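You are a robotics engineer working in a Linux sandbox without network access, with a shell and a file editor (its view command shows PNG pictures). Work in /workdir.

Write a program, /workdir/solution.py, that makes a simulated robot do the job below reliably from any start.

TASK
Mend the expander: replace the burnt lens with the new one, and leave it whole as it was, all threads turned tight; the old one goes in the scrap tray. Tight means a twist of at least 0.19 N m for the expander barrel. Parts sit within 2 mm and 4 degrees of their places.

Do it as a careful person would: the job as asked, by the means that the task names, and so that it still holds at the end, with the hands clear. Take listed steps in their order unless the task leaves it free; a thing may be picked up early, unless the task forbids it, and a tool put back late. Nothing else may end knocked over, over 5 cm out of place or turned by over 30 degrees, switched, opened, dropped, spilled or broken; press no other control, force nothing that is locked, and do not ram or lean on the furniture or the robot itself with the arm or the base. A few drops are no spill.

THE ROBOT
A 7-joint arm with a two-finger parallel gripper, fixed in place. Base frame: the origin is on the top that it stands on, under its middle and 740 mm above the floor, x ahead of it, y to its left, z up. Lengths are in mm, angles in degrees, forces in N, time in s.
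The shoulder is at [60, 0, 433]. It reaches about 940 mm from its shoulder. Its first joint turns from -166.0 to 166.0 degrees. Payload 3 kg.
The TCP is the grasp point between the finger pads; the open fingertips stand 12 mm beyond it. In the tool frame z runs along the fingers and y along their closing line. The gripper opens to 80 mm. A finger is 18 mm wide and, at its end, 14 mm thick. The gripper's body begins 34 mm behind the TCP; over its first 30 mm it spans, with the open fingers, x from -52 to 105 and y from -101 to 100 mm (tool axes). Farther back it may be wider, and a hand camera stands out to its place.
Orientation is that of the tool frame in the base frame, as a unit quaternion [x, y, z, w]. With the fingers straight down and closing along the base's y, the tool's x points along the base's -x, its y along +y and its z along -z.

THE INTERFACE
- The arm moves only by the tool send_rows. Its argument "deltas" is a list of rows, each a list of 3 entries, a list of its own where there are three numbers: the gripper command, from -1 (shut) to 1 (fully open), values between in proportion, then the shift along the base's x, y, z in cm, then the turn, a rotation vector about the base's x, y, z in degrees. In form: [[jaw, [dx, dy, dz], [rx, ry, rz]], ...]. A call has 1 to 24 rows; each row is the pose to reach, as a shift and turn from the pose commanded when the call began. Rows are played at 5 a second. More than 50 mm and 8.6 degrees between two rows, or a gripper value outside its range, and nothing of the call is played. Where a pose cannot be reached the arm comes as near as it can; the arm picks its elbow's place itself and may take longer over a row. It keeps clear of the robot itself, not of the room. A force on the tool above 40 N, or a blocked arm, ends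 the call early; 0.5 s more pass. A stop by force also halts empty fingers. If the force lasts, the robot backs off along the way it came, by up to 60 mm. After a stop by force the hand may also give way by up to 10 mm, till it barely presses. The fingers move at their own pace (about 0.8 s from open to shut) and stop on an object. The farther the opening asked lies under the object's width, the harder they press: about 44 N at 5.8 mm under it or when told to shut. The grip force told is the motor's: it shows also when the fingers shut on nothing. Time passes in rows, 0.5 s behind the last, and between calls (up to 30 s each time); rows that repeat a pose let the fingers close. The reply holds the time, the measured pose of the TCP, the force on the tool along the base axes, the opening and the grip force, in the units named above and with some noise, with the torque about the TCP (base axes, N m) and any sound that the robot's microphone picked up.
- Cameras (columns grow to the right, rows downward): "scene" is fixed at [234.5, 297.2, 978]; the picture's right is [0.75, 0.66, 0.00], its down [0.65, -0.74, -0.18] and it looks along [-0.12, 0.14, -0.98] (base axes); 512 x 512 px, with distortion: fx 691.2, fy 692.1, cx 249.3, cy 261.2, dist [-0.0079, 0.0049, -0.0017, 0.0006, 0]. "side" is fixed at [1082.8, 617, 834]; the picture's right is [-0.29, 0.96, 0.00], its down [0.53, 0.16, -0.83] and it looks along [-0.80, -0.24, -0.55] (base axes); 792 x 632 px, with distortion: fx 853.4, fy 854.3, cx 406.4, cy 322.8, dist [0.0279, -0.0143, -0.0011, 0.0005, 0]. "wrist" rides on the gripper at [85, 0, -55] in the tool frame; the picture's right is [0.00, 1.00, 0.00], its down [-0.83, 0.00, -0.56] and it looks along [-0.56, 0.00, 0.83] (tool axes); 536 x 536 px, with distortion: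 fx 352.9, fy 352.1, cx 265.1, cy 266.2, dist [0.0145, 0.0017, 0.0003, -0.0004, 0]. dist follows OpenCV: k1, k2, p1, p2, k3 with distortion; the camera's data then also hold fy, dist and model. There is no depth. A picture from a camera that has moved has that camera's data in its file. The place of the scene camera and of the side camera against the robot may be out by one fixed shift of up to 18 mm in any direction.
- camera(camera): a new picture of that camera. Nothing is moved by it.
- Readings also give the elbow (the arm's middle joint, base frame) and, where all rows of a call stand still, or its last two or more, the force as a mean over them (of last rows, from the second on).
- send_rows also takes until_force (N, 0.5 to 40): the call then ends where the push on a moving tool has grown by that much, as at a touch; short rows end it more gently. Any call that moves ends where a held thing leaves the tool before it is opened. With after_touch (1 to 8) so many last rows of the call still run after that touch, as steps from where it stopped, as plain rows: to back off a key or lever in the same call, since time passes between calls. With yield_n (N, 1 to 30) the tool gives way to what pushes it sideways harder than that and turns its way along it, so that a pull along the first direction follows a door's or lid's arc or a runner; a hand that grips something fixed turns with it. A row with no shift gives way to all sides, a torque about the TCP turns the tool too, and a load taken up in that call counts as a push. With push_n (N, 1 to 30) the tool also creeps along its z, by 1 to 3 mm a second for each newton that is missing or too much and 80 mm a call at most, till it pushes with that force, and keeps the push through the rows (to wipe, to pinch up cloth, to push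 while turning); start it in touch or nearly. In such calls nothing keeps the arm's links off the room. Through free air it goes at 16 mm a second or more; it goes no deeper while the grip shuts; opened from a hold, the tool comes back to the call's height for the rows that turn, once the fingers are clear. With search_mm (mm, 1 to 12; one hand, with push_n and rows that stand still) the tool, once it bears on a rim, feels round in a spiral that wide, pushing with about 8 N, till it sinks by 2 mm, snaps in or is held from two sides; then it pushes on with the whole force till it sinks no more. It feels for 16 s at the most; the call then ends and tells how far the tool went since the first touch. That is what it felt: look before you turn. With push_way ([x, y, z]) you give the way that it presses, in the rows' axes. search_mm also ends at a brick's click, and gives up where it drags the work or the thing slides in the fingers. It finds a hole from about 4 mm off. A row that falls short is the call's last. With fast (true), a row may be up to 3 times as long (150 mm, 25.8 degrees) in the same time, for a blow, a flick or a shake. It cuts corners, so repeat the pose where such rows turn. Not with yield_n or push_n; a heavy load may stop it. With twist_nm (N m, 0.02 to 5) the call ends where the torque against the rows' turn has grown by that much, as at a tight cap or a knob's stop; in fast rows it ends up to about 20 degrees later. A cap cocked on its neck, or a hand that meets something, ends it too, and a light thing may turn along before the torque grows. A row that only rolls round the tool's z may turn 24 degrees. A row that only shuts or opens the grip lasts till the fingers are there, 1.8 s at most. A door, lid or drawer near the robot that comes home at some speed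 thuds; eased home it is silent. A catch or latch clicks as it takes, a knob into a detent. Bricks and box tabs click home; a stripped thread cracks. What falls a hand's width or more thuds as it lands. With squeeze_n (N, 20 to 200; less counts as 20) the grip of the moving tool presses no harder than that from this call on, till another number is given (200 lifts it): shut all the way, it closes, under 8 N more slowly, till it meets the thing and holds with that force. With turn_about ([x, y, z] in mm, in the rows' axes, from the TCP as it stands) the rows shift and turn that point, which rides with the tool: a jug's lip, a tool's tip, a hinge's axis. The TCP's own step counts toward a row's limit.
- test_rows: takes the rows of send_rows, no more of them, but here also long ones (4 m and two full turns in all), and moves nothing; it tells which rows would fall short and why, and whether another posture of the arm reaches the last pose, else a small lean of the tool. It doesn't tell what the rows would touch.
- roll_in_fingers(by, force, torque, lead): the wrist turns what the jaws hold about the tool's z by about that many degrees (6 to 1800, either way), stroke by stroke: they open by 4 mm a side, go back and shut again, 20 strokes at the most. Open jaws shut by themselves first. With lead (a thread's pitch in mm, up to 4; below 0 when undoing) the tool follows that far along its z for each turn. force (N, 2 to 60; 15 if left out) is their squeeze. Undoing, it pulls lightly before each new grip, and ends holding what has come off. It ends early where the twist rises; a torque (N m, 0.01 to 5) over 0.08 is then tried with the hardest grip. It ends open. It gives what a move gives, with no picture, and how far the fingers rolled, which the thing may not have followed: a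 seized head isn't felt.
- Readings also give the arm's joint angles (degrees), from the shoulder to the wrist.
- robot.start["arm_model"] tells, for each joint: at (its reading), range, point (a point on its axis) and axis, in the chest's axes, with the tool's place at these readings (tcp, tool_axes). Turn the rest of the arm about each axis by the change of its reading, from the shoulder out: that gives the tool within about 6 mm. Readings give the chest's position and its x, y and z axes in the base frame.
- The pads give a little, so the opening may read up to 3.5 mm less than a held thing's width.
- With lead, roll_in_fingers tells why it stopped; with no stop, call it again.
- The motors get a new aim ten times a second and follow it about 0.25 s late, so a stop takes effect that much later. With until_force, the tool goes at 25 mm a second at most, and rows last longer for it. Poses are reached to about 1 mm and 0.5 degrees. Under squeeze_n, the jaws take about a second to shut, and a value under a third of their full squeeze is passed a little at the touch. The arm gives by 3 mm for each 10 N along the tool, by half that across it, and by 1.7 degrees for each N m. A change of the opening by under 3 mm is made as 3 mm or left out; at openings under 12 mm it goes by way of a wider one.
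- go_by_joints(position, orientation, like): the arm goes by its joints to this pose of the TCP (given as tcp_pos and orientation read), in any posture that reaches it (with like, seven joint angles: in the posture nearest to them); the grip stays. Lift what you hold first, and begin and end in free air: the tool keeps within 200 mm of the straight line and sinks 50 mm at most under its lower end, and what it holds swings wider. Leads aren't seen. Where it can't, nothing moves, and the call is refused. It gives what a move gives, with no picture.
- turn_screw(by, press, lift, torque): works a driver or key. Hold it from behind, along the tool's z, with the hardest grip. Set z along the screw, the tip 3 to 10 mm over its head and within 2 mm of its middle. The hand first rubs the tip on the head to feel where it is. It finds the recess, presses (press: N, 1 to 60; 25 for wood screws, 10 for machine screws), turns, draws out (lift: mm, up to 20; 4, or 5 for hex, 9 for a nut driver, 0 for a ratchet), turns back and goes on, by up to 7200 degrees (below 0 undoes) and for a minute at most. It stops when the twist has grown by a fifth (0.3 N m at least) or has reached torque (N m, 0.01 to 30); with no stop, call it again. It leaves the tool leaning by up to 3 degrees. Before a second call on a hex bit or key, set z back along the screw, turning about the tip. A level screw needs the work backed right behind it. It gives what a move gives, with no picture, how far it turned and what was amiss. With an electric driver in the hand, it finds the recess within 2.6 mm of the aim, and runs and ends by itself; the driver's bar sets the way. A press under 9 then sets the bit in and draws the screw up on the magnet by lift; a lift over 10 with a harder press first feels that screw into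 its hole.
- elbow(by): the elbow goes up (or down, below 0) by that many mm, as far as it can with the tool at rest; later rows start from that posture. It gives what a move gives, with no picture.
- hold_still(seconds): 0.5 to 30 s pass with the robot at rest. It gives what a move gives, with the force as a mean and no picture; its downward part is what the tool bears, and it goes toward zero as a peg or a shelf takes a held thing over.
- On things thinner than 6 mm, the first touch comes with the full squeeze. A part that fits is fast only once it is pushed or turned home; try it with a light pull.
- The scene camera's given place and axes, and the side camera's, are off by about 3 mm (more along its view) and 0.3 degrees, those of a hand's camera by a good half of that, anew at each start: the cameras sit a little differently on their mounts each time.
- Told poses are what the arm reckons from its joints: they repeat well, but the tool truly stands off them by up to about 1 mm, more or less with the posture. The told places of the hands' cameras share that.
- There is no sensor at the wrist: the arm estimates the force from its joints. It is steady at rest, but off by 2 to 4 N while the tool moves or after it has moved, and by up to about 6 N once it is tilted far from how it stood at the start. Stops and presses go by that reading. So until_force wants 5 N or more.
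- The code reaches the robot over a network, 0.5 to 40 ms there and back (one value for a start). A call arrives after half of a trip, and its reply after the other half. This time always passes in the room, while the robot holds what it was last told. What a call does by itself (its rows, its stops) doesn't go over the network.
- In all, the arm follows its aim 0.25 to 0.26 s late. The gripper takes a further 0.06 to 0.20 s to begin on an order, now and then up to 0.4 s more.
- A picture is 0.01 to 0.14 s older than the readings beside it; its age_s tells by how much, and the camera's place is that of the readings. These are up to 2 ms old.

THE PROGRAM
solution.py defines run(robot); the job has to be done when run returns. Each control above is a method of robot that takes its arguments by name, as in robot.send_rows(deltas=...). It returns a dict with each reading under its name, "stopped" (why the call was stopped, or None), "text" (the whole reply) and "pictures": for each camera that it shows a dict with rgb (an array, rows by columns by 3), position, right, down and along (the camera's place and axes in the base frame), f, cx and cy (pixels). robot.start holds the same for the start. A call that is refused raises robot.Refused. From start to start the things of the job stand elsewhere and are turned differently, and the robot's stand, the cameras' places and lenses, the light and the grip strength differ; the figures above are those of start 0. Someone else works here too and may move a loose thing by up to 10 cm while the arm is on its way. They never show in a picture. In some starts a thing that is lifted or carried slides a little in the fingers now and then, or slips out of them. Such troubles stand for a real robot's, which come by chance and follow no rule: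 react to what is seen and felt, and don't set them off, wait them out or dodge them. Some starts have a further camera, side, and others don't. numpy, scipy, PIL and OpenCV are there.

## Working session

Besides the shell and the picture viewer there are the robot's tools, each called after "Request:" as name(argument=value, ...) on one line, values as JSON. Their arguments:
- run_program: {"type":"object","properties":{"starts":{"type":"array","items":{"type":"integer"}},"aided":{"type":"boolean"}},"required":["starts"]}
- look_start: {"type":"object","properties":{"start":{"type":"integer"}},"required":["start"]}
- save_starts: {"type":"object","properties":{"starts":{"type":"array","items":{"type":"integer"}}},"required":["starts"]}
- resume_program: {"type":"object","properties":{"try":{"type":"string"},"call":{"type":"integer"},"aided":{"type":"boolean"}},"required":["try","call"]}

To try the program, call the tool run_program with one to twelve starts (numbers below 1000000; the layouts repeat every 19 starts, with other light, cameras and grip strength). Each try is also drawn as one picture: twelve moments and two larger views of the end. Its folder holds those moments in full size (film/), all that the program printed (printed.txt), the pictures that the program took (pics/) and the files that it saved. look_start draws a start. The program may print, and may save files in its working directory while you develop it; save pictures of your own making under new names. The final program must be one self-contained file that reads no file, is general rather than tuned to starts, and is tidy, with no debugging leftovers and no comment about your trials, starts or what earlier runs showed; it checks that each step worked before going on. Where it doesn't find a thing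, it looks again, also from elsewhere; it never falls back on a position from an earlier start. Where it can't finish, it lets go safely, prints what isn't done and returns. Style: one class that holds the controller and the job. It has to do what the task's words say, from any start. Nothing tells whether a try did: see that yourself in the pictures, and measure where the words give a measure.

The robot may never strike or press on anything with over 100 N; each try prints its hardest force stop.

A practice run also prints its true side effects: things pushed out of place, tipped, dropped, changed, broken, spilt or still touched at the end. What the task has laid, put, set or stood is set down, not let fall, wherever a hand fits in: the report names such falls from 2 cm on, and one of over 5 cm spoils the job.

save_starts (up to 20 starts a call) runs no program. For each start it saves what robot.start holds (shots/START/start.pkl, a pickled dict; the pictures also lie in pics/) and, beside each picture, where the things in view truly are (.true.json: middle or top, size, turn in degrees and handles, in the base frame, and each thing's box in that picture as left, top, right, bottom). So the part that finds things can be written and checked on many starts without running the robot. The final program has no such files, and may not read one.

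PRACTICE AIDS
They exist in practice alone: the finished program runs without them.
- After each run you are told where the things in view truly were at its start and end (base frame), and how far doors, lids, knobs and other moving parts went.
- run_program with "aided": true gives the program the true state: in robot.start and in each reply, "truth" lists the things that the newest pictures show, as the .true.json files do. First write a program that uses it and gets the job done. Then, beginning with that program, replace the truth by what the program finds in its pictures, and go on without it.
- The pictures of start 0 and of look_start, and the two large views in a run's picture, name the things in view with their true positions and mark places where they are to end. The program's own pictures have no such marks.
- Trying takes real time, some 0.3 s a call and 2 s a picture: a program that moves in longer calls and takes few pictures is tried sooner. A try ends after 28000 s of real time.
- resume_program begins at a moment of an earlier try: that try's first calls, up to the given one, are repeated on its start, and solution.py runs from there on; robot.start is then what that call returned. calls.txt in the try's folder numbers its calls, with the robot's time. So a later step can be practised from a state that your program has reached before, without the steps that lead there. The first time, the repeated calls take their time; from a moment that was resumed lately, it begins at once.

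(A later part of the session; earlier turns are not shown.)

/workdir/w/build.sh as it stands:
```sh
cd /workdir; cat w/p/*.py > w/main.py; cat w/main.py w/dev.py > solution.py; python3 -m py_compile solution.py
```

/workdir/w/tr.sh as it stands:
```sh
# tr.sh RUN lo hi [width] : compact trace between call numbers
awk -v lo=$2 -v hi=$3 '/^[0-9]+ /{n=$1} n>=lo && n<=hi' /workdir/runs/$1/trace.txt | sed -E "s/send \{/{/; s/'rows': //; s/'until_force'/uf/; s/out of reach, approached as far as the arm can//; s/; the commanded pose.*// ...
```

```bash
cd /workdir; python3 - <<'E'
import re
def rd(p):
    L=[l.split() for l in open(p)]
    t=[float(l[1]) for l in L]; return [(int(l[0]),l[3][:4],round(b-a,1)) for l,a,b in zip(L,[0]+t,t)]
a=rd('runs/053_start142/calls.txt'); b=rd('runs/054_start142/calls.txt')
for i in range(0,len(b)):
    x=a[i] if i<len(a) else None; y=b[i]
    if x is None or x[1]!=y[1] or abs(x[2]-y[2])>0.45: print(x,y)
E
sh w/tr.sh 054_start142 195 267 150 | awk 'NR%1==0' | cut -c1-150 | head -90
```

```text
(6, 'go_b', 1.4) (6, 'go_b', 2.1)
(8, 'go_b', 5.4) (8, 'go_b', 5.9)
(10, 'go_b', 1.8) (10, 'go_b', 2.6)
(21, 'go_b', 2.8) (21, 'send', 0.7)
(22, 'send', 2.7) (22, 'go_b', 2.7)
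(23, 'send', 1.6) (23, 'send', 2.8)
(24, 'send', 0.7) (24, 'send', 1.6)
(25, 'send', 1.9) (25, 'send', 0.9)
(26, 'send', 2.4) (26, 'send', 1.3)
(28, 'send', 2.4) (28, 'send', 1.6)
(29, 'send', 0.7) (29, 'send', 2.5)
(30, 'send', 1.6) (30, 'send', 0.7)
(31, 'send', 2.4) (31, 'send', 1.8)
(33, 'send', 2.5) (33, 'send', 1.6)
(34, 'send', 0.8) (34, 'send', 2.3)
(35, 'send', 2.0) (35, 'send', 0.7)
(39, 'send', 0.7) (39, 'send', 2.3)
(40, 'send', 1.6) (40, 'send', 0.7)
(41, 'send', 2.3) (41, 'send', 1.7)
(42, 'send', 1.6) (42, 'send', 2.3)
(44, 'send', 0.8) (44, 'send', 2.3)
(45, 'send', 1.6) (45, 'send', 0.7)
(46, 'send', 2.3) (46, 'send', 1.5)
(47, 'send', 1.5) (47, 'send', 2.4)
(49, 'send', 0.8) (49, 'send', 2.3)
(50, 'send', 1.6) (50, 'send', 0.8)
(51, 'send', 2.4) (51, 'send', 1.6)
(52, 'send', 1.1) (52, 'send', 2.3)
(53, 'send', 2.3) (53, 'send', 1.6)
(54, 'send', 0.7) (54, 'send', 2.4)
(55, 'send', 1.9) (55, 'send', 0.7)
(56, 'send', 2.4) (56, 'send', 1.8)
(57, 'send', 1.5) (57, 'send', 2.4)
(59, 'send', 0.8) (59, 'send', 2.4)
(60, 'send', 1.6) (60, 'send', 0.7)
(61, 'send', 2.3) (61, 'send', 1.7)
(63, 'send', 0.9) (63, 'send', 1.5)
(65, 'go_b', 3.5) (65, 'send', 1.1)
(66, 'send', 2.5) (66, 'go_b', 3.1)
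(67, 'send', 1.3) (67, 'send', 2.5)
(68, 'send', 0.8) (68, 'send', 1.3)
(69, 'send', 1.8) (69, 'send', 0.8)
(70, 'send', 1.3) (70, 'send', 1.8)
(71, 'send', 1.6) (71, 'send', 1.1)
(73, 'send', 0.7) (73, 'send', 1.3)
(74, 'send', 1.3) (74, 'send', 0.8)
(75, 'send', 1.1) (75, 'send', 1.6)
(78, 'go_b', 1.6) (78, 'send', 1.6)
(79, 'test', 0.0) (79, 'go_b', 2.2)
(80, 'came', 0.0) (80, 'test', 0.1)
(81, 'send', 5.9) (81, 'came', 0.0)
(82, 'send', 2.9) (82, 'send', 6.5)
(83, 'send', 1.2) (83, 'send', 2.8)
(85, 'came', 0.0) (85, 'send', 1.5)
(86, 'send', 1.6) (86, 'came', 0.1)
(87, 'go_b', 1.7) (87, 'send', 1.9)
(88, 'test', 0.0) (88, 'go_b', 1.7)
(89, 'came', 0.0) (89, 'test', 0.0)
(90, 'send', 1.5) (90, 'came', 0.0)
(91, 'came', 0.1) (91, 'send', 1.4)
(92, 'send', 3.3) (92, 'came', 0.0)
(93, 'send', 1.2) (93, 'send', 3.5)
(94, 'send', 1.6) (94, 'send', 1.1)
(96, 'go_b', 1.4) (96, 'send', 1.4)
(101, 'test', 0.0) (101, 'go_b', 1.3)
(102, 'came', 0.0) (102, 'test', 0.0)
(103, 'send', 5.8) (103, 'came', 0.0)
(104, 'send', 3.0) (104, 'send', 5.9)
(105, 'send', 1.1) (105, 'send', 2.8)
(107, 'came', 0.0) (107, 'send', 1.9)
(108, 'send', 2.3) (108, 'came', 0.0)
(109, 'go_b', 2.0) (109, 'send', 2.2)
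(112, 'test', 0.1) (112, 'go_b', 1.9)
(113, 'came', 0.0) (113, 'test', 0.0)
(114, 'send', 3.9) (114, 'came', 0.0)
(115, 'came', 0.0) (115, 'send', 3.7)
(116, 'send', 2.6) (116, 'came', 0.0)
(117, 'send', 1.1) (117, 'send', 2.7)
(120, 'go_b', 1.4) (120, 'send', 1.5)
(125, 'test', 0.0) (125, 'go_b', 1.4)
(126, 'came', 0.0) (126, 'test', 0.0)
(127, 'send', 6.1) (127, 'came', 0.0)
(128, 'send', 2.8) (128, 'send', 6.3)
(129, 'send', 1.1) (129, 'send', 3.1)
(130, 'send', 1.7) (130, 'send', 1.1)
(131, 'came', 0.0) (131, 'send', 1.7)
(132, 'send', 2.7) (132, 'came', 0.0)
(133, 'go_b', 2.5) (133, 'send', 2.4)
(134, 'test', 0.0) (134, 'go_b', 2.5)
(135, 'came', 0.0) (135, 'test', 0.0)
(136, 'send', 5.7) (136, 'came', 0.0)
(137, 'came', 0.0) (137, 'send', 5.5)
(138, 'send', 3.1) (138, 'came', 0.0)
(139, 'send', 1.1) (139, 'send', 2.8)
(141, 'send', 2.0) (141, 'send', 1.1)
(142, 'go_b', 1.5) (142, 'send', 1.9)
(147, 'test', 0.0) (147, 'go_b', 1.3)
(148, 'came', 0.0) (148, 'test', 0.1)
(149, 'send', 4.6) (149, 'came', 0.0)
(150, 'send', 3.0) (150, 'send', 4.5)
(151, 'send', 1.1) (151, 'send', 2.7)
(153, 'came', 0.0) (153, 'send', 1.0)
(154, 'send', 2.0) (154, 'came', 0.0)
(155, 'send', 1.2) (155, 'send', 1.7)
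(156, 'go_b', 2.1) (156, 'send', 1.1)
(159, 'test', 0.0) (159, 'go_b', 2.0)
(160, 'came', 0.0) (160, 'test', 0.0)
(161, 'send', 4.3) (161, 'came', 0.0)
(162, 'came', 0.0) (162, 'send', 3.7)
(163, 'send', 3.9) (163, 'came', 0.0)
(164, 'send', 1.3) (164, 'send', 3.5)
(165, 'send', 1.6) (165, 'send', 1.1)
(166, 'send', 1.9) (166, 'send', 1.4)
(167, 'go_b', 1.6) (167, 'send', 1.9)
(172, 'test', 0.0) (172, 'go_b', 1.6)
(173, 'came', 0.0) (173, 'test', 0.0)
(174, 'send', 4.0) (174, 'came', 0.0)
(175, 'send', 2.9) (175, 'send', 3.7)
(176, 'send', 1.1) (176, 'send', 3.1)
(178, 'came', 0.0) (178, 'send', 1.2)
(179, 'send', 1.9) (179, 'came', 0.0)
(180, 'send', 0.8) (180, 'send', 1.6)
(181, 'go_b', 1.9) (181, 'send', 0.8)
(182, 'test', 0.0) (182, 'go_b', 1.9)
(183, 'came', 0.0) (183, 'test', 0.0)
(184, 'send', 2.7) (184, 'came', 0.0)
(185, 'came', 0.0) (185, 'send', 2.4)
(186, 'send', 3.0) (186, 'came', 0.0)
(187, 'send', 1.1) (187, 'send', 3.1)
(190, 'go_b', 1.8) (190, 'send', 1.9)
(191, 'test', 0.0) (191, 'go_b', 1.8)
(192, 'came', 0.0) (192, 'test', 0.0)
(193, 'send', 1.6) (193, 'came', 0.0)
(194, 'send', 3.1) (194, 'send', 1.4)
(195, 'send', 2.5) (195, 'send', 3.1)
(197, 'send', 1.6) (197, 'send', 2.6)
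(198, 'send', 0.9) (198, 'send', 1.6)
(199, 'came', 0.0) (199, 'send', 0.9)
(200, 'send', 1.2) (200, 'came', 0.0)
(201, 'go_b', 1.7) (201, 'send', 1.3)
(202, 'send', 2.5) (202, 'go_b', 1.7)
(203, 'send', 1.5) (203, 'send', 2.6)
(204, 'send', 0.8) (204, 'send', 1.5)
(205, 'send', 1.6) (205, 'send', 0.7)
(206, 'send', 0.7) (206, 'send', 1.8)
(207, 'send', 2.9) (207, 'send', 0.7)
(208, 'send', 1.6) (208, 'send', 3.0)
(210, 'send', 0.7) (210, 'send', 2.3)
(211, 'send', 1.6) (211, 'send', 0.9)
(212, 'send', 3.0) (212, 'send', 1.3)
(213, 'send', 1.1) (213, 'send', 3.1)
(214, 'send', 2.3) (214, 'send', 1.5)
(215, 'send', 0.7) (215, 'send', 2.4)
(216, 'send', 1.7) (216, 'send', 0.7)
(217, 'send', 2.9) (217, 'send', 1.6)
(218, 'send', 1.5) (218, 'send', 2.9)
(219, 'send', 2.3) (219, 'send', 1.1)
(220, 'send', 0.8) (220, 'send', 2.4)
(221, 'send', 1.6) (221, 'send', 0.7)
(222, 'send', 3.0) (222, 'send', 1.8)
(223, 'send', 1.2) (223, 'send', 3.0)
(224, 'send', 2.4) (224, 'send', 1.1)
(225, 'send', 0.7) (225, 'send', 2.4)
(226, 'send', 1.6) (226, 'send', 0.7)
(227, 'send', 3.2) (227, 'send', 1.3)
(228, 'send', 1.1) (228, 'send', 2.9)
(230, 'send', 0.7) (230, 'send', 2.5)
(231, 'send', 1.9) (231, 'send', 0.7)
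(232, 'send', 2.9) (232, 'send', 1.6)
(233, 'send', 1.9) (233, 'send', 2.9)
(235, 'send', 0.7) (235, 'send', 2.3)
(236, 'send', 1.8) (236, 'send', 0.8)
(237, 'send', 3.0) (237, 'send', 1.7)
(238, 'send', 1.6) (238, 'send', 2.9)
(240, 'send', 0.7) (240, 'send', 2.3)
(241, 'send', 1.6) (241, 'send', 0.7)
(242, 'send', 2.9) (242, 'send', 1.3)
(243, 'send', 2.0) (243, 'send', 2.9)
(244, 'send', 2.3) (244, 'send', 1.1)
(245, 'send', 0.7) (245, 'send', 2.4)
(246, 'send', 1.7) (246, 'send', 0.7)
(248, 'send', 1.9) (248, 'send', 1.3)
(250, 'send', 0.7) (250, 'send', 1.6)
(251, 'send', 1.3) (251, 'send', 0.7)
(252, 'send', 4.1) (252, 'send', 1.8)
(253, 'send', 1.4) (253, 'send', 3.5)
(256, 'came', 0.0) (256, 'send', 1.0)
(257, 'go_b', 2.0) (257, 'send', 0.7)
(258, 'go_b', 1.8) (258, 'send', 1.6)
(259, 'go_b', 1.7) (259, 'send', 0.9)
(260, 'came', 0.0) (260, 'send', 1.4)
None (261, 'send', 1.5)
None (262, 'send', 1.1)
None (263, 'came', 0.0)
None (264, 'go_b', 2.3)
None (265, 'go_b', 1.9)
None (266, 'go_b', 1.8)
None (267, 'came', 0.1)
195 {uf: 6,(13,-1.0,[-0.2,0.3,-14.4])} R520 t308.6 p[95.1,303.4,150.3] yaw 36.7 tilt 0.4 F[-0.2,0.9,-2.0] w52.8 38.9 q[105,23,-31,143,-142,-20,3]  
  # lowered barrel [ 93.95 302.01  97.  ] -3.7
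196 {uf: 8,(10,-1.0,[-0.5,-0.9,-48.3])} R526 t311.1 p[94.8,301.9,101.8] yaw 36.8 tilt 0.3 F[0.9,-0.6,-0.7] w52.8 38.6 q[91,29,-18,143,-135,-12,-5]  
197 {uf: 6,(12,-1.0,[-0.2,0.6,-14.3])} R531 t313.7 p[94.1,302.1,91.7] yaw 36.8 tilt 0.0 F[-6.6,0.2,-3.9] w52.8 38.7 q[89,30,-15,142,-134,-11,-6] stopp
  # lowered barrel [ 93.95 302.01  34.  ] 0.7
198 {(2,np.float64(0.62),[0.0,0.0,0.0])} R533 t315.3 p[94.1,302.2,91.7] yaw 36.8 tilt 0.0 F[0.3,-0.2,-0.1] w65.0 0.1 q[88,30,-15,142,-134,-11,-6]  
199 {(2,np.float64(0.62),[-0.2,-0.2,49.3])} R534 t316.2 p[93.3,302.3,141.5] yaw 36.7 tilt 0.2 F[1.4,-0.5,-0.8] w65.0 0.1 q[104,24,-30,143,-139,-19,0] 
200 camera []
201 {(2,0.68,[0.0,0.0,0.0])} R537 t317.5 p[93.4,302.0,141.0] yaw 37.1 tilt 0.1 F[1.2,-0.1,-0.7] w67.9 0.0 q[105,24,-30,143,-139,-19,0]  
202 go_b {} R538 t319.2 p[93.6,301.3,141.2] yaw 91.1 tilt 0.0 F[0.4,-0.4,-1.2] w67.9 0.0 q[98,23,-22,142,-150,-17,-41]  
203 {uf: 8,(10,0.68,[0.3,0.7,-49.7])} R540 t321.8 p[94.6,302.8,90.6] yaw 90.9 tilt 0.0 F[0.4,-1.0,-0.6] w67.9 0.2 q[88,31,-14,141,-139,-11,-54]  
204 {(5,0.68,[0.0,0.0,0.0],[-0.0,-0.0,85.1])} R542 t323.3 p[94.1,302.4,91.1] yaw 176.7 tilt 0.3 F[-0.3,-0.5,-0.3] w67.9 0.0 q[88,31,-13,140,-144,-11,-
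205 {(1,0.68,[-0.2,-0.4,0.4])} R543 t324.0 p[94.0,301.8,91.2] yaw 175.3 tilt 0.4 F[0.8,0.1,-0.4] w67.9 0.0 q[87,31,-12,140,-143,-11,-134]  
206 {'squeeze_n': 40,(2,-1.0,[0.0,0.0,0.0])} R545 t325.8 p[94.4,302.0,92.2] yaw 175.3 tilt 0.3 F[0.0,-0.3,2.3] w53.3 38.8 q[87,31,-12,140,-143,-11,-13
207 {(1,-1.0,[-0.0,-0.0,-1.5])} R547 t326.5 p[94.4,302.0,92.2] yaw 175.3 tilt 0.3 F[0.2,-0.9,5.9] w53.3 39.5 q[87,31,-12,140,-143,-11,-134]  
208 {'twist_nm': 0.5,(12,-1.0,[0.0,0.0,0.0],[-1.0,0.0,-169.3])} R552 t329.5 p[93.1,301.9,91.3] yaw 6.0 tilt 0.4 F[-6.4,-1.3,4.7] w53.3 38.4 q[90,25,-1
209 {(2,np.float64(0.63),[0.0,0.0,0.0])} R554 t331.4 p[92.9,301.9,91.2] yaw 5.5 tilt 0.2 F[0.3,-1.2,-1.4] w65.0 0.0 q[90,25,-17,162,-50,-9,-61]  
210 {(9,np.float64(0.63),[0.0,0.0,0.0],[0.7,0.0,170.5])} R556 t333.7 p[93.4,302.0,90.2] yaw 177.1 tilt 0.2 F[-1.3,-0.5,0.3] w65.0 0.0 q[88,29,-18,147,
211 {(1,np.float64(0.63),[0.5,0.0,0.8],[-0.2,0.0,-1.2])} R556 t334.6 p[94.3,302.0,91.3] yaw 175.6 tilt 0.3 F[-0.1,0.0,0.5] w65.0 0.1 q[93,30,-22,147,-
212 {'squeeze_n': 40,(2,-1.0,[0.0,0.0,0.0])} R557 t335.9 p[94.2,302.1,91.2] yaw 175.2 tilt 0.2 F[-0.7,-4.4,2.4] w53.8 38.7 q[92,30,-22,147,-112,-11,-1
213 {'twist_nm': 0.5,(12,-1.0,[0.0,0.0,0.0],[-0.0,-0.7,-169.2])} R562 t339.0 p[93.8,302.2,90.9] yaw 6.0 tilt 0.5 F[-4.9,-4.7,5.9] w53.8 39.2 q[105,32,
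214 {(2,np.float64(0.64),[0.0,0.0,0.0])} R564 t340.5 p[93.8,302.2,90.8] yaw 5.8 tilt 0.6 F[0.0,-0.3,-0.5] w65.8 0.1 q[105,32,-35,152,-89,-18,-21]  
215 {(9,np.float64(0.64),[0.0,0.0,0.0],[1.7,0.1,170.1])} R566 t342.9 p[94.5,302.1,91.5] yaw 176.8 tilt 1.3 F[0.8,-0.9,0.5] w65.8 0.1 q[82,31,-5,138,-1
216 {(1,np.float64(0.64),[-0.6,-0.1,-0.9],[-0.5,-1.2,-0.8])} R566 t343.6 p[93.8,302.2,90.0] yaw 175.8 tilt 0.1 F[-0.1,-0.5,0.1] w65.8 0.0 q[86,31,-8,1
217 {'squeeze_n': 40,(2,-1.0,[0.0,0.0,0.0])} R568 t345.2 p[93.8,302.2,90.0] yaw 175.6 tilt 0.1 F[-1.1,-0.6,4.3] w53.6 39.1 q[86,31,-8,138,-156,-11,-12
218 {'twist_nm': 0.5,(12,-1.0,[0.0,0.0,0.0],[-0.0,-0.3,-169.7])} R573 t348.1 p[93.9,302.2,89.5] yaw 5.6 tilt 0.4 F[-2.7,-2.0,-0.9] w53.6 39.1 q[100,30
219 {(2,np.float64(0.64),[0.0,0.0,0.0])} R574 t349.2 p[93.9,302.3,90.4] yaw 5.7 tilt 0.4 F[-0.3,-0.5,-0.8] w65.5 0.0 q[100,30,-30,153,-87,-15,-24]  
220 {(9,np.float64(0.64),[0.0,0.0,0.0],[1.1,-0.6,170.3])} R576 t351.6 p[93.7,302.1,89.7] yaw 176.9 tilt 0.7 F[-0.4,-0.7,-0.2] w65.5 0.1 q[85,31,-10,14
221 {(1,np.float64(0.64),[0.2,-0.1,0.4])} R577 t352.3 p[93.6,302.1,90.5] yaw 175.1 tilt 0.3 F[0.5,0.3,-1.7] w65.5 0.1 q[86,31,-12,140,-143,-11,-134]  
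222 {'squeeze_n': 40,(2,-1.0,[0.0,0.0,0.0])} R579 t354.1 p[94.9,302.0,90.7] yaw 175.0 tilt 0.3 F[1.2,-1.4,8.0] w53.6 38.8 q[86,31,-12,140,-143,-11,-13
223 {'twist_nm': 0.5,(12,-1.0,[0.0,0.0,0.0],[-1.0,0.0,-169.0])} R585 t357.1 p[93.5,302.0,90.1] yaw 6.1 tilt 0.5 F[-2.2,-7.2,22.0] w53.6 38.6 q[90,26,-
224 {(2,np.float64(0.64),[0.0,0.0,0.0])} R586 t358.2 p[94.1,301.9,90.0] yaw 6.1 tilt 0.5 F[-0.2,-0.1,-0.4] w65.5 0.0 q[90,26,-19,160,-61,-10,-52]  
225 {(9,np.float64(0.64),[0.0,0.0,0.0],[1.4,-0.3,169.9])} R588 t360.6 p[94.2,301.8,91.3] yaw 176.6 tilt 0.6 F[0.2,1.4,-0.6] w65.5 0.1 q[86,30,-13,142,
226 {(1,np.float64(0.64),[-0.3,0.2,-1.7])} R589 t361.3 p[93.7,302.0,88.5] yaw 175.8 tilt 0.1 F[-0.9,0.4,0.1] w65.5 0.1 q[88,31,-15,142,-132,-10,-147] 
227 {'squeeze_n': 40,(2,-1.0,[0.0,0.0,0.0])} R590 t362.6 p[94.0,302.1,88.5] yaw 175.4 tilt 0.1 F[-0.7,-2.4,7.2] w53.8 39.1 q[88,31,-15,142,-132,-11,-1
228 {'twist_nm': 0.5,(12,-1.0,[0.0,0.0,0.0],[-0.0,-0.3,-169.4])} R595 t365.5 p[93.7,302.1,88.1] yaw 5.8 tilt 0.1 F[-1.7,-2.4,14.4] w53.8 38.7 q[91,25,
229 {(2,np.float64(0.64),[0.0,0.0,0.0])} R598 t367.5 p[93.7,302.2,88.1] yaw 5.3 tilt 0.1 F[0.6,-0.3,0.1] w65.5 0.0 q[91,25,-17,163,-44,-10,-65]  
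230 {(9,np.float64(0.64),[0.0,0.0,0.0],[0.0,-0.3,170.7])} R599 t370.0 p[94.1,302.1,88.3] yaw 176.9 tilt 0.4 F[1.1,0.3,-0.5] w65.5 0.0 q[86,30,-14,142,
231 {(1,np.float64(0.64),[-0.2,-0.1,0.8])} R600 t370.7 p[94.1,302.0,89.9] yaw 175.6 tilt 0.4 F[0.5,0.1,-0.2] w65.5 0.0 q[90,31,-17,142,-132,-11,-147] 
232 {'squeeze_n': 40,(2,-1.0,[0.0,0.0,0.0])} R603 t372.3 p[94.0,301.9,89.9] yaw 175.8 tilt 0.4 F[-1.1,1.4,0.2] w53.3 38.9 q[90,31,-17,142,-132,-11,-14
233 {'twist_nm': 0.5,(12,-1.0,[0.0,0.0,0.0],[1.0,-0.4,-169.8])} R608 t375.2 p[94.3,302.0,88.9] yaw 6.0 tilt 0.3 F[5.4,0.7,-3.8] w53.0 38.5 q[91,25,-16
234 {(2,np.float64(0.62),[0.0,0.0,0.0])} R610 t377.2 p[94.4,302.0,88.7] yaw 5.8 tilt 0.4 F[0.0,-0.2,-1.6] w65.0 0.1 q[92,25,-17,163,-39,-10,-70]  
235 {(9,np.float64(0.62),[0.0,0.0,0.0],[-1.0,-0.4,170.1])} R612 t379.5 p[93.9,301.5,89.2] yaw 176.7 tilt 0.5 F[-0.1,-1.3,-0.3] w65.0 0.0 q[110,34,-38,
236 {(1,np.float64(0.62),[0.0,0.5,-0.5])} R613 t380.3 p[93.4,302.6,89.4] yaw 175.5 tilt 0.1 F[-0.4,-1.8,0.0] w65.0 0.0 q[109,34,-37,152,-87,-19,-191] 
237 {'squeeze_n': 40,(2,-1.0,[0.0,0.0,0.0])} R614 t382.0 p[93.4,301.9,89.4] yaw 175.5 tilt 0.1 F[0.9,-1.9,-1.7] w53.8 39.3 q[109,33,-37,152,-87,-19,-1
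238 {'twist_nm': 0.5,(12,-1.0,[0.0,0.0,0.0],[-0.0,-0.3,-169.5])} R619 t384.9 p[94.3,302.2,89.1] yaw 5.8 tilt 0.3 F[4.6,-1.3,0.2] w53.8 39.1 q[106,33,-
239 {(2,np.float64(0.64),[0.0,0.0,0.0])} R621 t386.9 p[94.3,302.2,89.1] yaw 5.7 tilt 0.5 F[0.4,0.0,1.6] w65.8 0.1 q[106,33,-35,153,-87,-19,-23]  
240 {(9,np.float64(0.64),[0.0,0.0,0.0],[1.4,-0.3,170.2])} R622 t389.2 p[94.0,302.5,89.6] yaw 176.4 tilt 0.6 F[-1.0,-0.5,-0.1] w65.8 0.0 q[114,37,-43,1
241 {(1,np.float64(0.64),[-0.1,-0.5,-1.4])} R623 t389.9 p[93.6,302.4,87.6] yaw 175.9 tilt 0.3 F[-0.5,-0.4,0.5] w65.8 0.1 q[115,37,-42,153,-84,-24,-193
242 {'squeeze_n': 40,(2,-1.0,[0.0,0.0,0.0])} R625 t391.2 p[93.7,302.0,87.6] yaw 175.8 tilt 0.3 F[-2.7,0.0,-0.7] w53.0 38.5 q[115,37,-42,153,-83,-24,-1
243 {'twist_nm': 0.5,(12,-1.0,[0.0,0.0,0.0],[-0.3,0.7,-169.8])} R631 t394.1 p[93.4,302.0,87.1] yaw 5.8 tilt 0.1 F[-0.1,-2.0,-2.3] w52.8 39.1 q[92,26,-
244 {(2,np.float64(0.62),[0.0,0.0,0.0])} R633 t395.2 p[93.4,301.9,88.1] yaw 5.8 tilt 0.5 F[0.8,-1.0,0.7] w65.0 0.0 q[93,26,-19,163,-44,-12,-66]  
245 {(9,np.float64(0.62),[0.0,0.0,0.0],[-0.3,-1.4,170.1])} R634 t397.6 p[93.7,302.4,87.8] yaw 176.6 tilt 0.6 F[0.6,-0.1,-0.2] w65.0 0.1 q[113,36,-41,1
246 {(1,np.float64(0.62),[0.2,-0.4,-0.1])} R636 t398.3 p[93.8,301.8,87.9] yaw 175.8 tilt 0.1 F[1.3,-0.1,0.6] w65.0 0.2 q[112,35,-40,153,-85,-22,-193] 
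247 {'squeeze_n': 40,(2,-1.0,[0.0,0.0,0.0])} R638 t399.9 p[93.9,302.1,87.9] yaw 175.8 tilt 0.2 F[5.4,0.5,8.5] w53.8 39.2 q[112,35,-40,153,-85,-22,-193
248 {'twist_nm': 0.5,(4,-1.0,[0.0,0.0,0.0],[-0.2,0.0,-53.3])} R641 t401.2 p[94.0,302.1,87.7] yaw 122.2 tilt 0.1 F[0.4,-4.3,13.5] w53.8 39.5 q[103,32,-
249 {(2,np.float64(0.64),[0.0,0.0,0.0])} R642 t402.8 p[94.0,302.1,87.6] yaw 122.2 tilt 0.1 F[-0.4,-1.0,-0.8] w65.8 0.1 q[103,32,-33,153,-86,-16,-141] 
250 {(3,np.float64(0.64),[0.0,0.0,0.0],[0.1,0.1,53.8])} R643 t404.4 p[94.1,301.6,87.8] yaw 176.1 tilt 0.2 F[1.1,0.3,1.6] w65.8 0.0 q[89,30,-19,147,-11
251 {(1,np.float64(0.64),[-0.2,0.4,-0.2])} R644 t405.1 p[93.9,301.6,88.0] yaw 176.1 tilt 0.2 F[0.9,-0.2,0.8] w65.8 0.0 q[89,30,-19,147,-111,-10,-172] 
252 {'squeeze_n': 40,(2,-1.0,[0.0,0.0,0.0])} R647 t406.9 p[93.3,302.2,88.0] yaw 176.1 tilt 0.2 F[-1.2,-0.4,0.1] w52.8 39.1 q[89,30,-19,147,-111,-10,-1
253 {'twist_nm': 0.5,(12,-1.0,[0.0,0.0,0.0],[0.1,-0.1,-45.1])} R654 t410.4 p[93.4,302.5,87.7] yaw 147.1 tilt 0.2 F[0.0,-2.4,0.0] w52.8 39.1 q[85,28,-1
254 {(4,-1.0,[0.0,0.0,0.0],[-0.0,0.0,-6.0])} R656 t411.7 p[92.7,302.9,87.8] yaw 143.3 tilt 0.5 F[-1.6,2.6,-0.5] w53.3 39.1 q[82,28,-13,151,-100,-7,-15
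255 {(2,np.float64(0.63),[0.0,0.0,0.0])} R657 t412.8 p[93.8,301.9,87.8] yaw 141.3 tilt 0.4 F[-0.2,-0.2,-0.7] w65.5 0.0 q[84,28,-16,151,-96,-7,-154]  
  # twist 1442.82 0.98 0.06
256 {(2,np.float64(0.63),[0.0,0.0,0.0],[0.2,-0.0,30.7])} R658 t413.8 p[93.4,303.3,88.0] yaw 172.5 tilt 0.4 F[-0.8,-1.6,-0.9] w65.5 0.2 q[88,29,-18,147
257 {(1,np.float64(0.63),[0.5,-1.3,-0.5])} R659 t414.5 p[93.8,300.9,87.7] yaw 171.5 tilt 0.4 F[-0.3,-1.0,0.7] w65.5 0.0 q[87,29,-17,148,-110,-8,-169] 
258 {'squeeze_n': 40,(2,-1.0,[0.0,0.0,0.0])} R661 t416.1 p[93.9,302.0,87.5] yaw 171.2 tilt 0.3 F[-0.8,1.9,5.8] w52.8 39.2 q[86,29,-17,148,-110,-9,-168
259 {'twist_nm': 0.5,(12,-1.0,[0.0,0.0,0.0],[-0.1,0.2,-44.2])} R663 t417.0 p[92.6,302.4,87.8] yaw 169.4 tilt 0.2 F[0.6,1.2,1.4] w53.3 39.0 q[88,29,-18
260 {(4,-1.0,[0.0,0.0,0.0],[-0.0,0.0,-6.0])} R665 t418.4 p[92.6,302.4,87.8] yaw 165.9 tilt 0.5 F[-1.4,0.1,3.2] w53.3 39.4 q[88,29,-18,148,-107,-9,-166
261 {(2,np.float64(0.63),[0.0,0.0,0.0])} R666 t419.9 p[92.6,302.4,87.7] yaw 165.9 tilt 0.5 F[0.5,-1.9,0.4] w65.5 0.2 q[88,29,-18,148,-107,-10,-166]  
  # twist 1448.13 1.11 -0.03
262 {(3,np.float64(0.63),[0.0,0.0,52.3])} R668 t421.0 p[93.6,302.4,140.1] yaw 163.6 tilt 0.3 F[1.1,-0.4,0.4] w65.5 0.0 q[117,27,-45,148,-119,-22,-147]
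263 camera []
264 go_b {} R671 t423.3 p[152.5,464.0,206.4] yaw 69.5 tilt 27.8 F[-2.4,-1.2,-1.7] w65.5 0.1 q[102,13,-27,144,-80,11,-97]  
265 go_b {} R672 t425.2 p[197.1,458.4,307.1] yaw -19.7 tilt 26.7 F[-0.7,-2.5,-1.4] w65.5 0.1 q[101,0,-21,140,-40,44,-48]  
266 go_b {} R673 t427.0 p[102.3,377.0,400.4] yaw -96.5 tilt 20.1 F[0.1,-0.7,-1.3] w65.5 0.0 q[83,-14,0,137,0,77,0]  
267 camera []
```

```bash
cd /workdir; cat > solution.py <<'E'
def run(robot):
    s = robot.start
    print(s["stopped"], s["tcp_pos"], s["contact_force"], s["wrist_torque"], s["joint angles"])
E
```

```text
(no output)
```

Request:
resume_program(try="053_start142", call=227)

```text
start 142: the program ran to its end; ended at 364 s after 0 calls; force stops 1, the hardest at 40 N; side effects: exp barrel is still touched; picture: runs/055_start142/film.png
truly, at the start (base frame, mm): new lens middle [261.0, 327.0, 9.0], turned 105.0 degrees; output lens middle [94.0, 302.0, 83.0], turned 45.0 degrees; pressure ring middle [94.0, 302.0, 95.0], turned 45.0 degrees; expander barrel middle [94.0, 302.0, 69.0], turned 45.0 degrees; exp scrap top [178.0, 454.0, 4.0], turned 27.0 degrees; expander leaflet middle [-140.0, 460.0, 133.0], turned 42.0 degrees
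truly, at the end (base frame, mm): new lens middle [94.0, 302.0, 46.0], turned 180.0 degrees; output lens middle [95.0, 303.0, 83.0], turned 19.0 degrees; pressure ring middle [94.0, 302.0, 95.0], turned 19.0 degrees; expander barrel middle [94.0, 302.0, 71.0], turned -99.0 degrees; burnt lens middle [178.0, 455.0, 13.0], turned 37.0 degrees; exp scrap top [179.0, 454.0, 4.0], turned 27.0 degrees; scrap tray middle [179.0, 454.0, 13.0], turned 27.0 degrees; expander leaflet middle [-140.0, 460.0, 133.0], turned 42.0 degrees; slotted post middle [267.0, 631.0, 55.0], turned 43.0 degrees; guard roof middle [394.0, 553.0, 16.0], turned 45.0 degrees
None [94.2, 302.2, 89.4] [-1.9, -3.0, -0.3] [0.06, -0.02, 0.05] [100.2, 30.8, -30.2, 153.5, -87.3, -15.4, -25.2]
```

Request:
resume_program(try="053_start142", call=197)

```text
start 142: the program ran to its end; ended at 314 s after 0 calls; force stops 0; side effects: none; picture: runs/056_start142/film.png
truly, at the start (base frame, mm): new lens middle [261.0, 327.0, 9.0], turned 105.0 degrees; output lens middle [94.0, 302.0, 83.0], turned 45.0 degrees; pressure ring middle [94.0, 302.0, 95.0], turned 45.0 degrees; expander barrel middle [94.0, 302.0, 69.0], turned 45.0 degrees; exp scrap top [178.0, 454.0, 4.0], turned 27.0 degrees; expander leaflet middle [-140.0, 460.0, 133.0], turned 42.0 degrees
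truly, at the end (base frame, mm): new lens middle [94.0, 302.0, 46.0], turned 180.0 degrees; output lens middle [95.0, 303.0, 83.0], turned 19.0 degrees; pressure ring middle [95.0, 302.0, 95.0], turned 19.0 degrees; expander barrel middle [94.0, 302.0, 73.0], turned 18.0 degrees; burnt lens middle [178.0, 455.0, 13.0], turned 37.0 degrees; exp scrap top [179.0, 454.0, 4.0], turned 27.0 degrees; scrap tray middle [179.0, 454.0, 13.0], turned 27.0 degrees; expander leaflet middle [-140.0, 460.0, 133.0], turned 42.0 degrees; slotted post middle [267.0, 631.0, 55.0], turned 43.0 degrees; guard roof middle [394.0, 553.0, 16.0], turned 45.0 degrees
None [93.9, 302.0, 92.7] [-1.4, -1.3, -0.6] [0.07, -0.05, -0.08] [89.4, 30.6, -16.6, 142.8, -132.1, -11.5, -9.5]
```

Request:
resume_program(try="053_start142", call=212)

```text
start 142: the program ran to its end; ended at 337 s after 0 calls; force stops 0; side effects: exp barrel is still touched; picture: runs/057_start142/film.png
truly, at the start (base frame, mm): new lens middle [261.0, 327.0, 9.0], turned 105.0 degrees; output lens middle [94.0, 302.0, 83.0], turned 45.0 degrees; pressure ring middle [94.0, 302.0, 95.0], turned 45.0 degrees; expander barrel middle [94.0, 302.0, 69.0], turned 45.0 degrees; exp scrap top [178.0, 454.0, 4.0], turned 27.0 degrees; expander leaflet middle [-140.0, 460.0, 133.0], turned 42.0 degrees
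truly, at the end (base frame, mm): pressure ring middle [94.0, 302.0, 95.0], turned 19.0 degrees; expander barrel middle [94.0, 302.0, 72.0], turned 39.0 degrees; burnt lens middle [178.0, 455.0, 13.0], turned 37.0 degrees; exp scrap top [179.0, 454.0, 4.0], turned 27.0 degrees; scrap tray middle [179.0, 454.0, 13.0], turned 27.0 degrees; expander leaflet middle [-140.0, 460.0, 133.0], turned 42.0 degrees; slotted post middle [267.0, 631.0, 55.0], turned 43.0 degrees; guard roof middle [394.0, 553.0, 16.0], turned 45.0 degrees
None [94.6, 302.2, 90.3] [3.7, 5.2, -5.5] [0.87, 0.22, -0.05] [92.4, 27.2, -22.5, 157.6, -73.3, -10.4, -40.4]
```

Request:
resume_program(try="053_start142", call=222)

```text
start 142: the program ran to its end; ended at 355 s after 0 calls; force stops 1, the hardest at 40 N; side effects: exp barrel is still touched; picture: runs/058_start142/film.png
truly, at the start (base frame, mm): new lens middle [261.0, 327.0, 9.0], turned 105.0 degrees; output lens middle [94.0, 302.0, 83.0], turned 45.0 degrees; pressure ring middle [94.0, 302.0, 95.0], turned 45.0 degrees; expander barrel middle [94.0, 302.0, 69.0], turned 45.0 degrees; exp scrap top [178.0, 454.0, 4.0], turned 27.0 degrees; expander leaflet middle [-140.0, 460.0, 133.0], turned 42.0 degrees
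truly, at the end (base frame, mm): pressure ring middle [94.0, 302.0, 95.0], turned 19.0 degrees; expander barrel middle [94.0, 302.0, 71.0], turned 70.0 degrees; burnt lens middle [178.0, 455.0, 13.0], turned 37.0 degrees; exp scrap top [179.0, 454.0, 4.0], turned 27.0 degrees; scrap tray middle [179.0, 454.0, 13.0], turned 27.0 degrees; expander leaflet middle [-140.0, 460.0, 133.0], turned 42.0 degrees; slotted post middle [267.0, 631.0, 55.0], turned 43.0 degrees; guard roof middle [394.0, 553.0, 16.0], turned 45.0 degrees
None [93.9, 302.1, 90.0] [1.2, 1.2, 0.1] [-0.17, -0.09, 0.09] [101.1, 30.8, -30.9, 153.7, -86.8, -15.6, -25.0]
```

Request:
resume_program(try="053_start142", call=217)

```text
start 142: the program ran to its end; ended at 346 s after 0 calls; force stops 1, the hardest at 40 N; side effects: exp barrel is still touched; picture: runs/059_start142/film.png
truly, at the start (base frame, mm): new lens middle [261.0, 327.0, 9.0], turned 105.0 degrees; output lens middle [94.0, 302.0, 83.0], turned 45.0 degrees; pressure ring middle [94.0, 302.0, 95.0], turned 45.0 degrees; expander barrel middle [94.0, 302.0, 69.0], turned 45.0 degrees; exp scrap top [178.0, 454.0, 4.0], turned 27.0 degrees; expander leaflet middle [-140.0, 460.0, 133.0], turned 42.0 degrees
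truly, at the end (base frame, mm): pressure ring middle [94.0, 302.0, 95.0], turned 19.0 degrees; expander barrel middle [94.0, 302.0, 72.0], turned -120.0 degrees; burnt lens middle [178.0, 455.0, 13.0], turned 37.0 degrees; exp scrap top [179.0, 454.0, 4.0], turned 27.0 degrees; scrap tray middle [179.0, 454.0, 13.0], turned 27.0 degrees; expander leaflet middle [-140.0, 460.0, 133.0], turned 42.0 degrees; slotted post middle [267.0, 631.0, 55.0], turned 43.0 degrees; guard roof middle [394.0, 553.0, 16.0], turned 45.0 degrees
None [94.8, 302.2, 89.8] [3.1, -2.4, 2.7] [0.84, 0.19, -0.01] [91.2, 25.6, -18.4, 162.3, -49.3, -10.4, -62.5]
```

```bash
cd /workdir; sh w/build.sh
```

```text
(no output)
```

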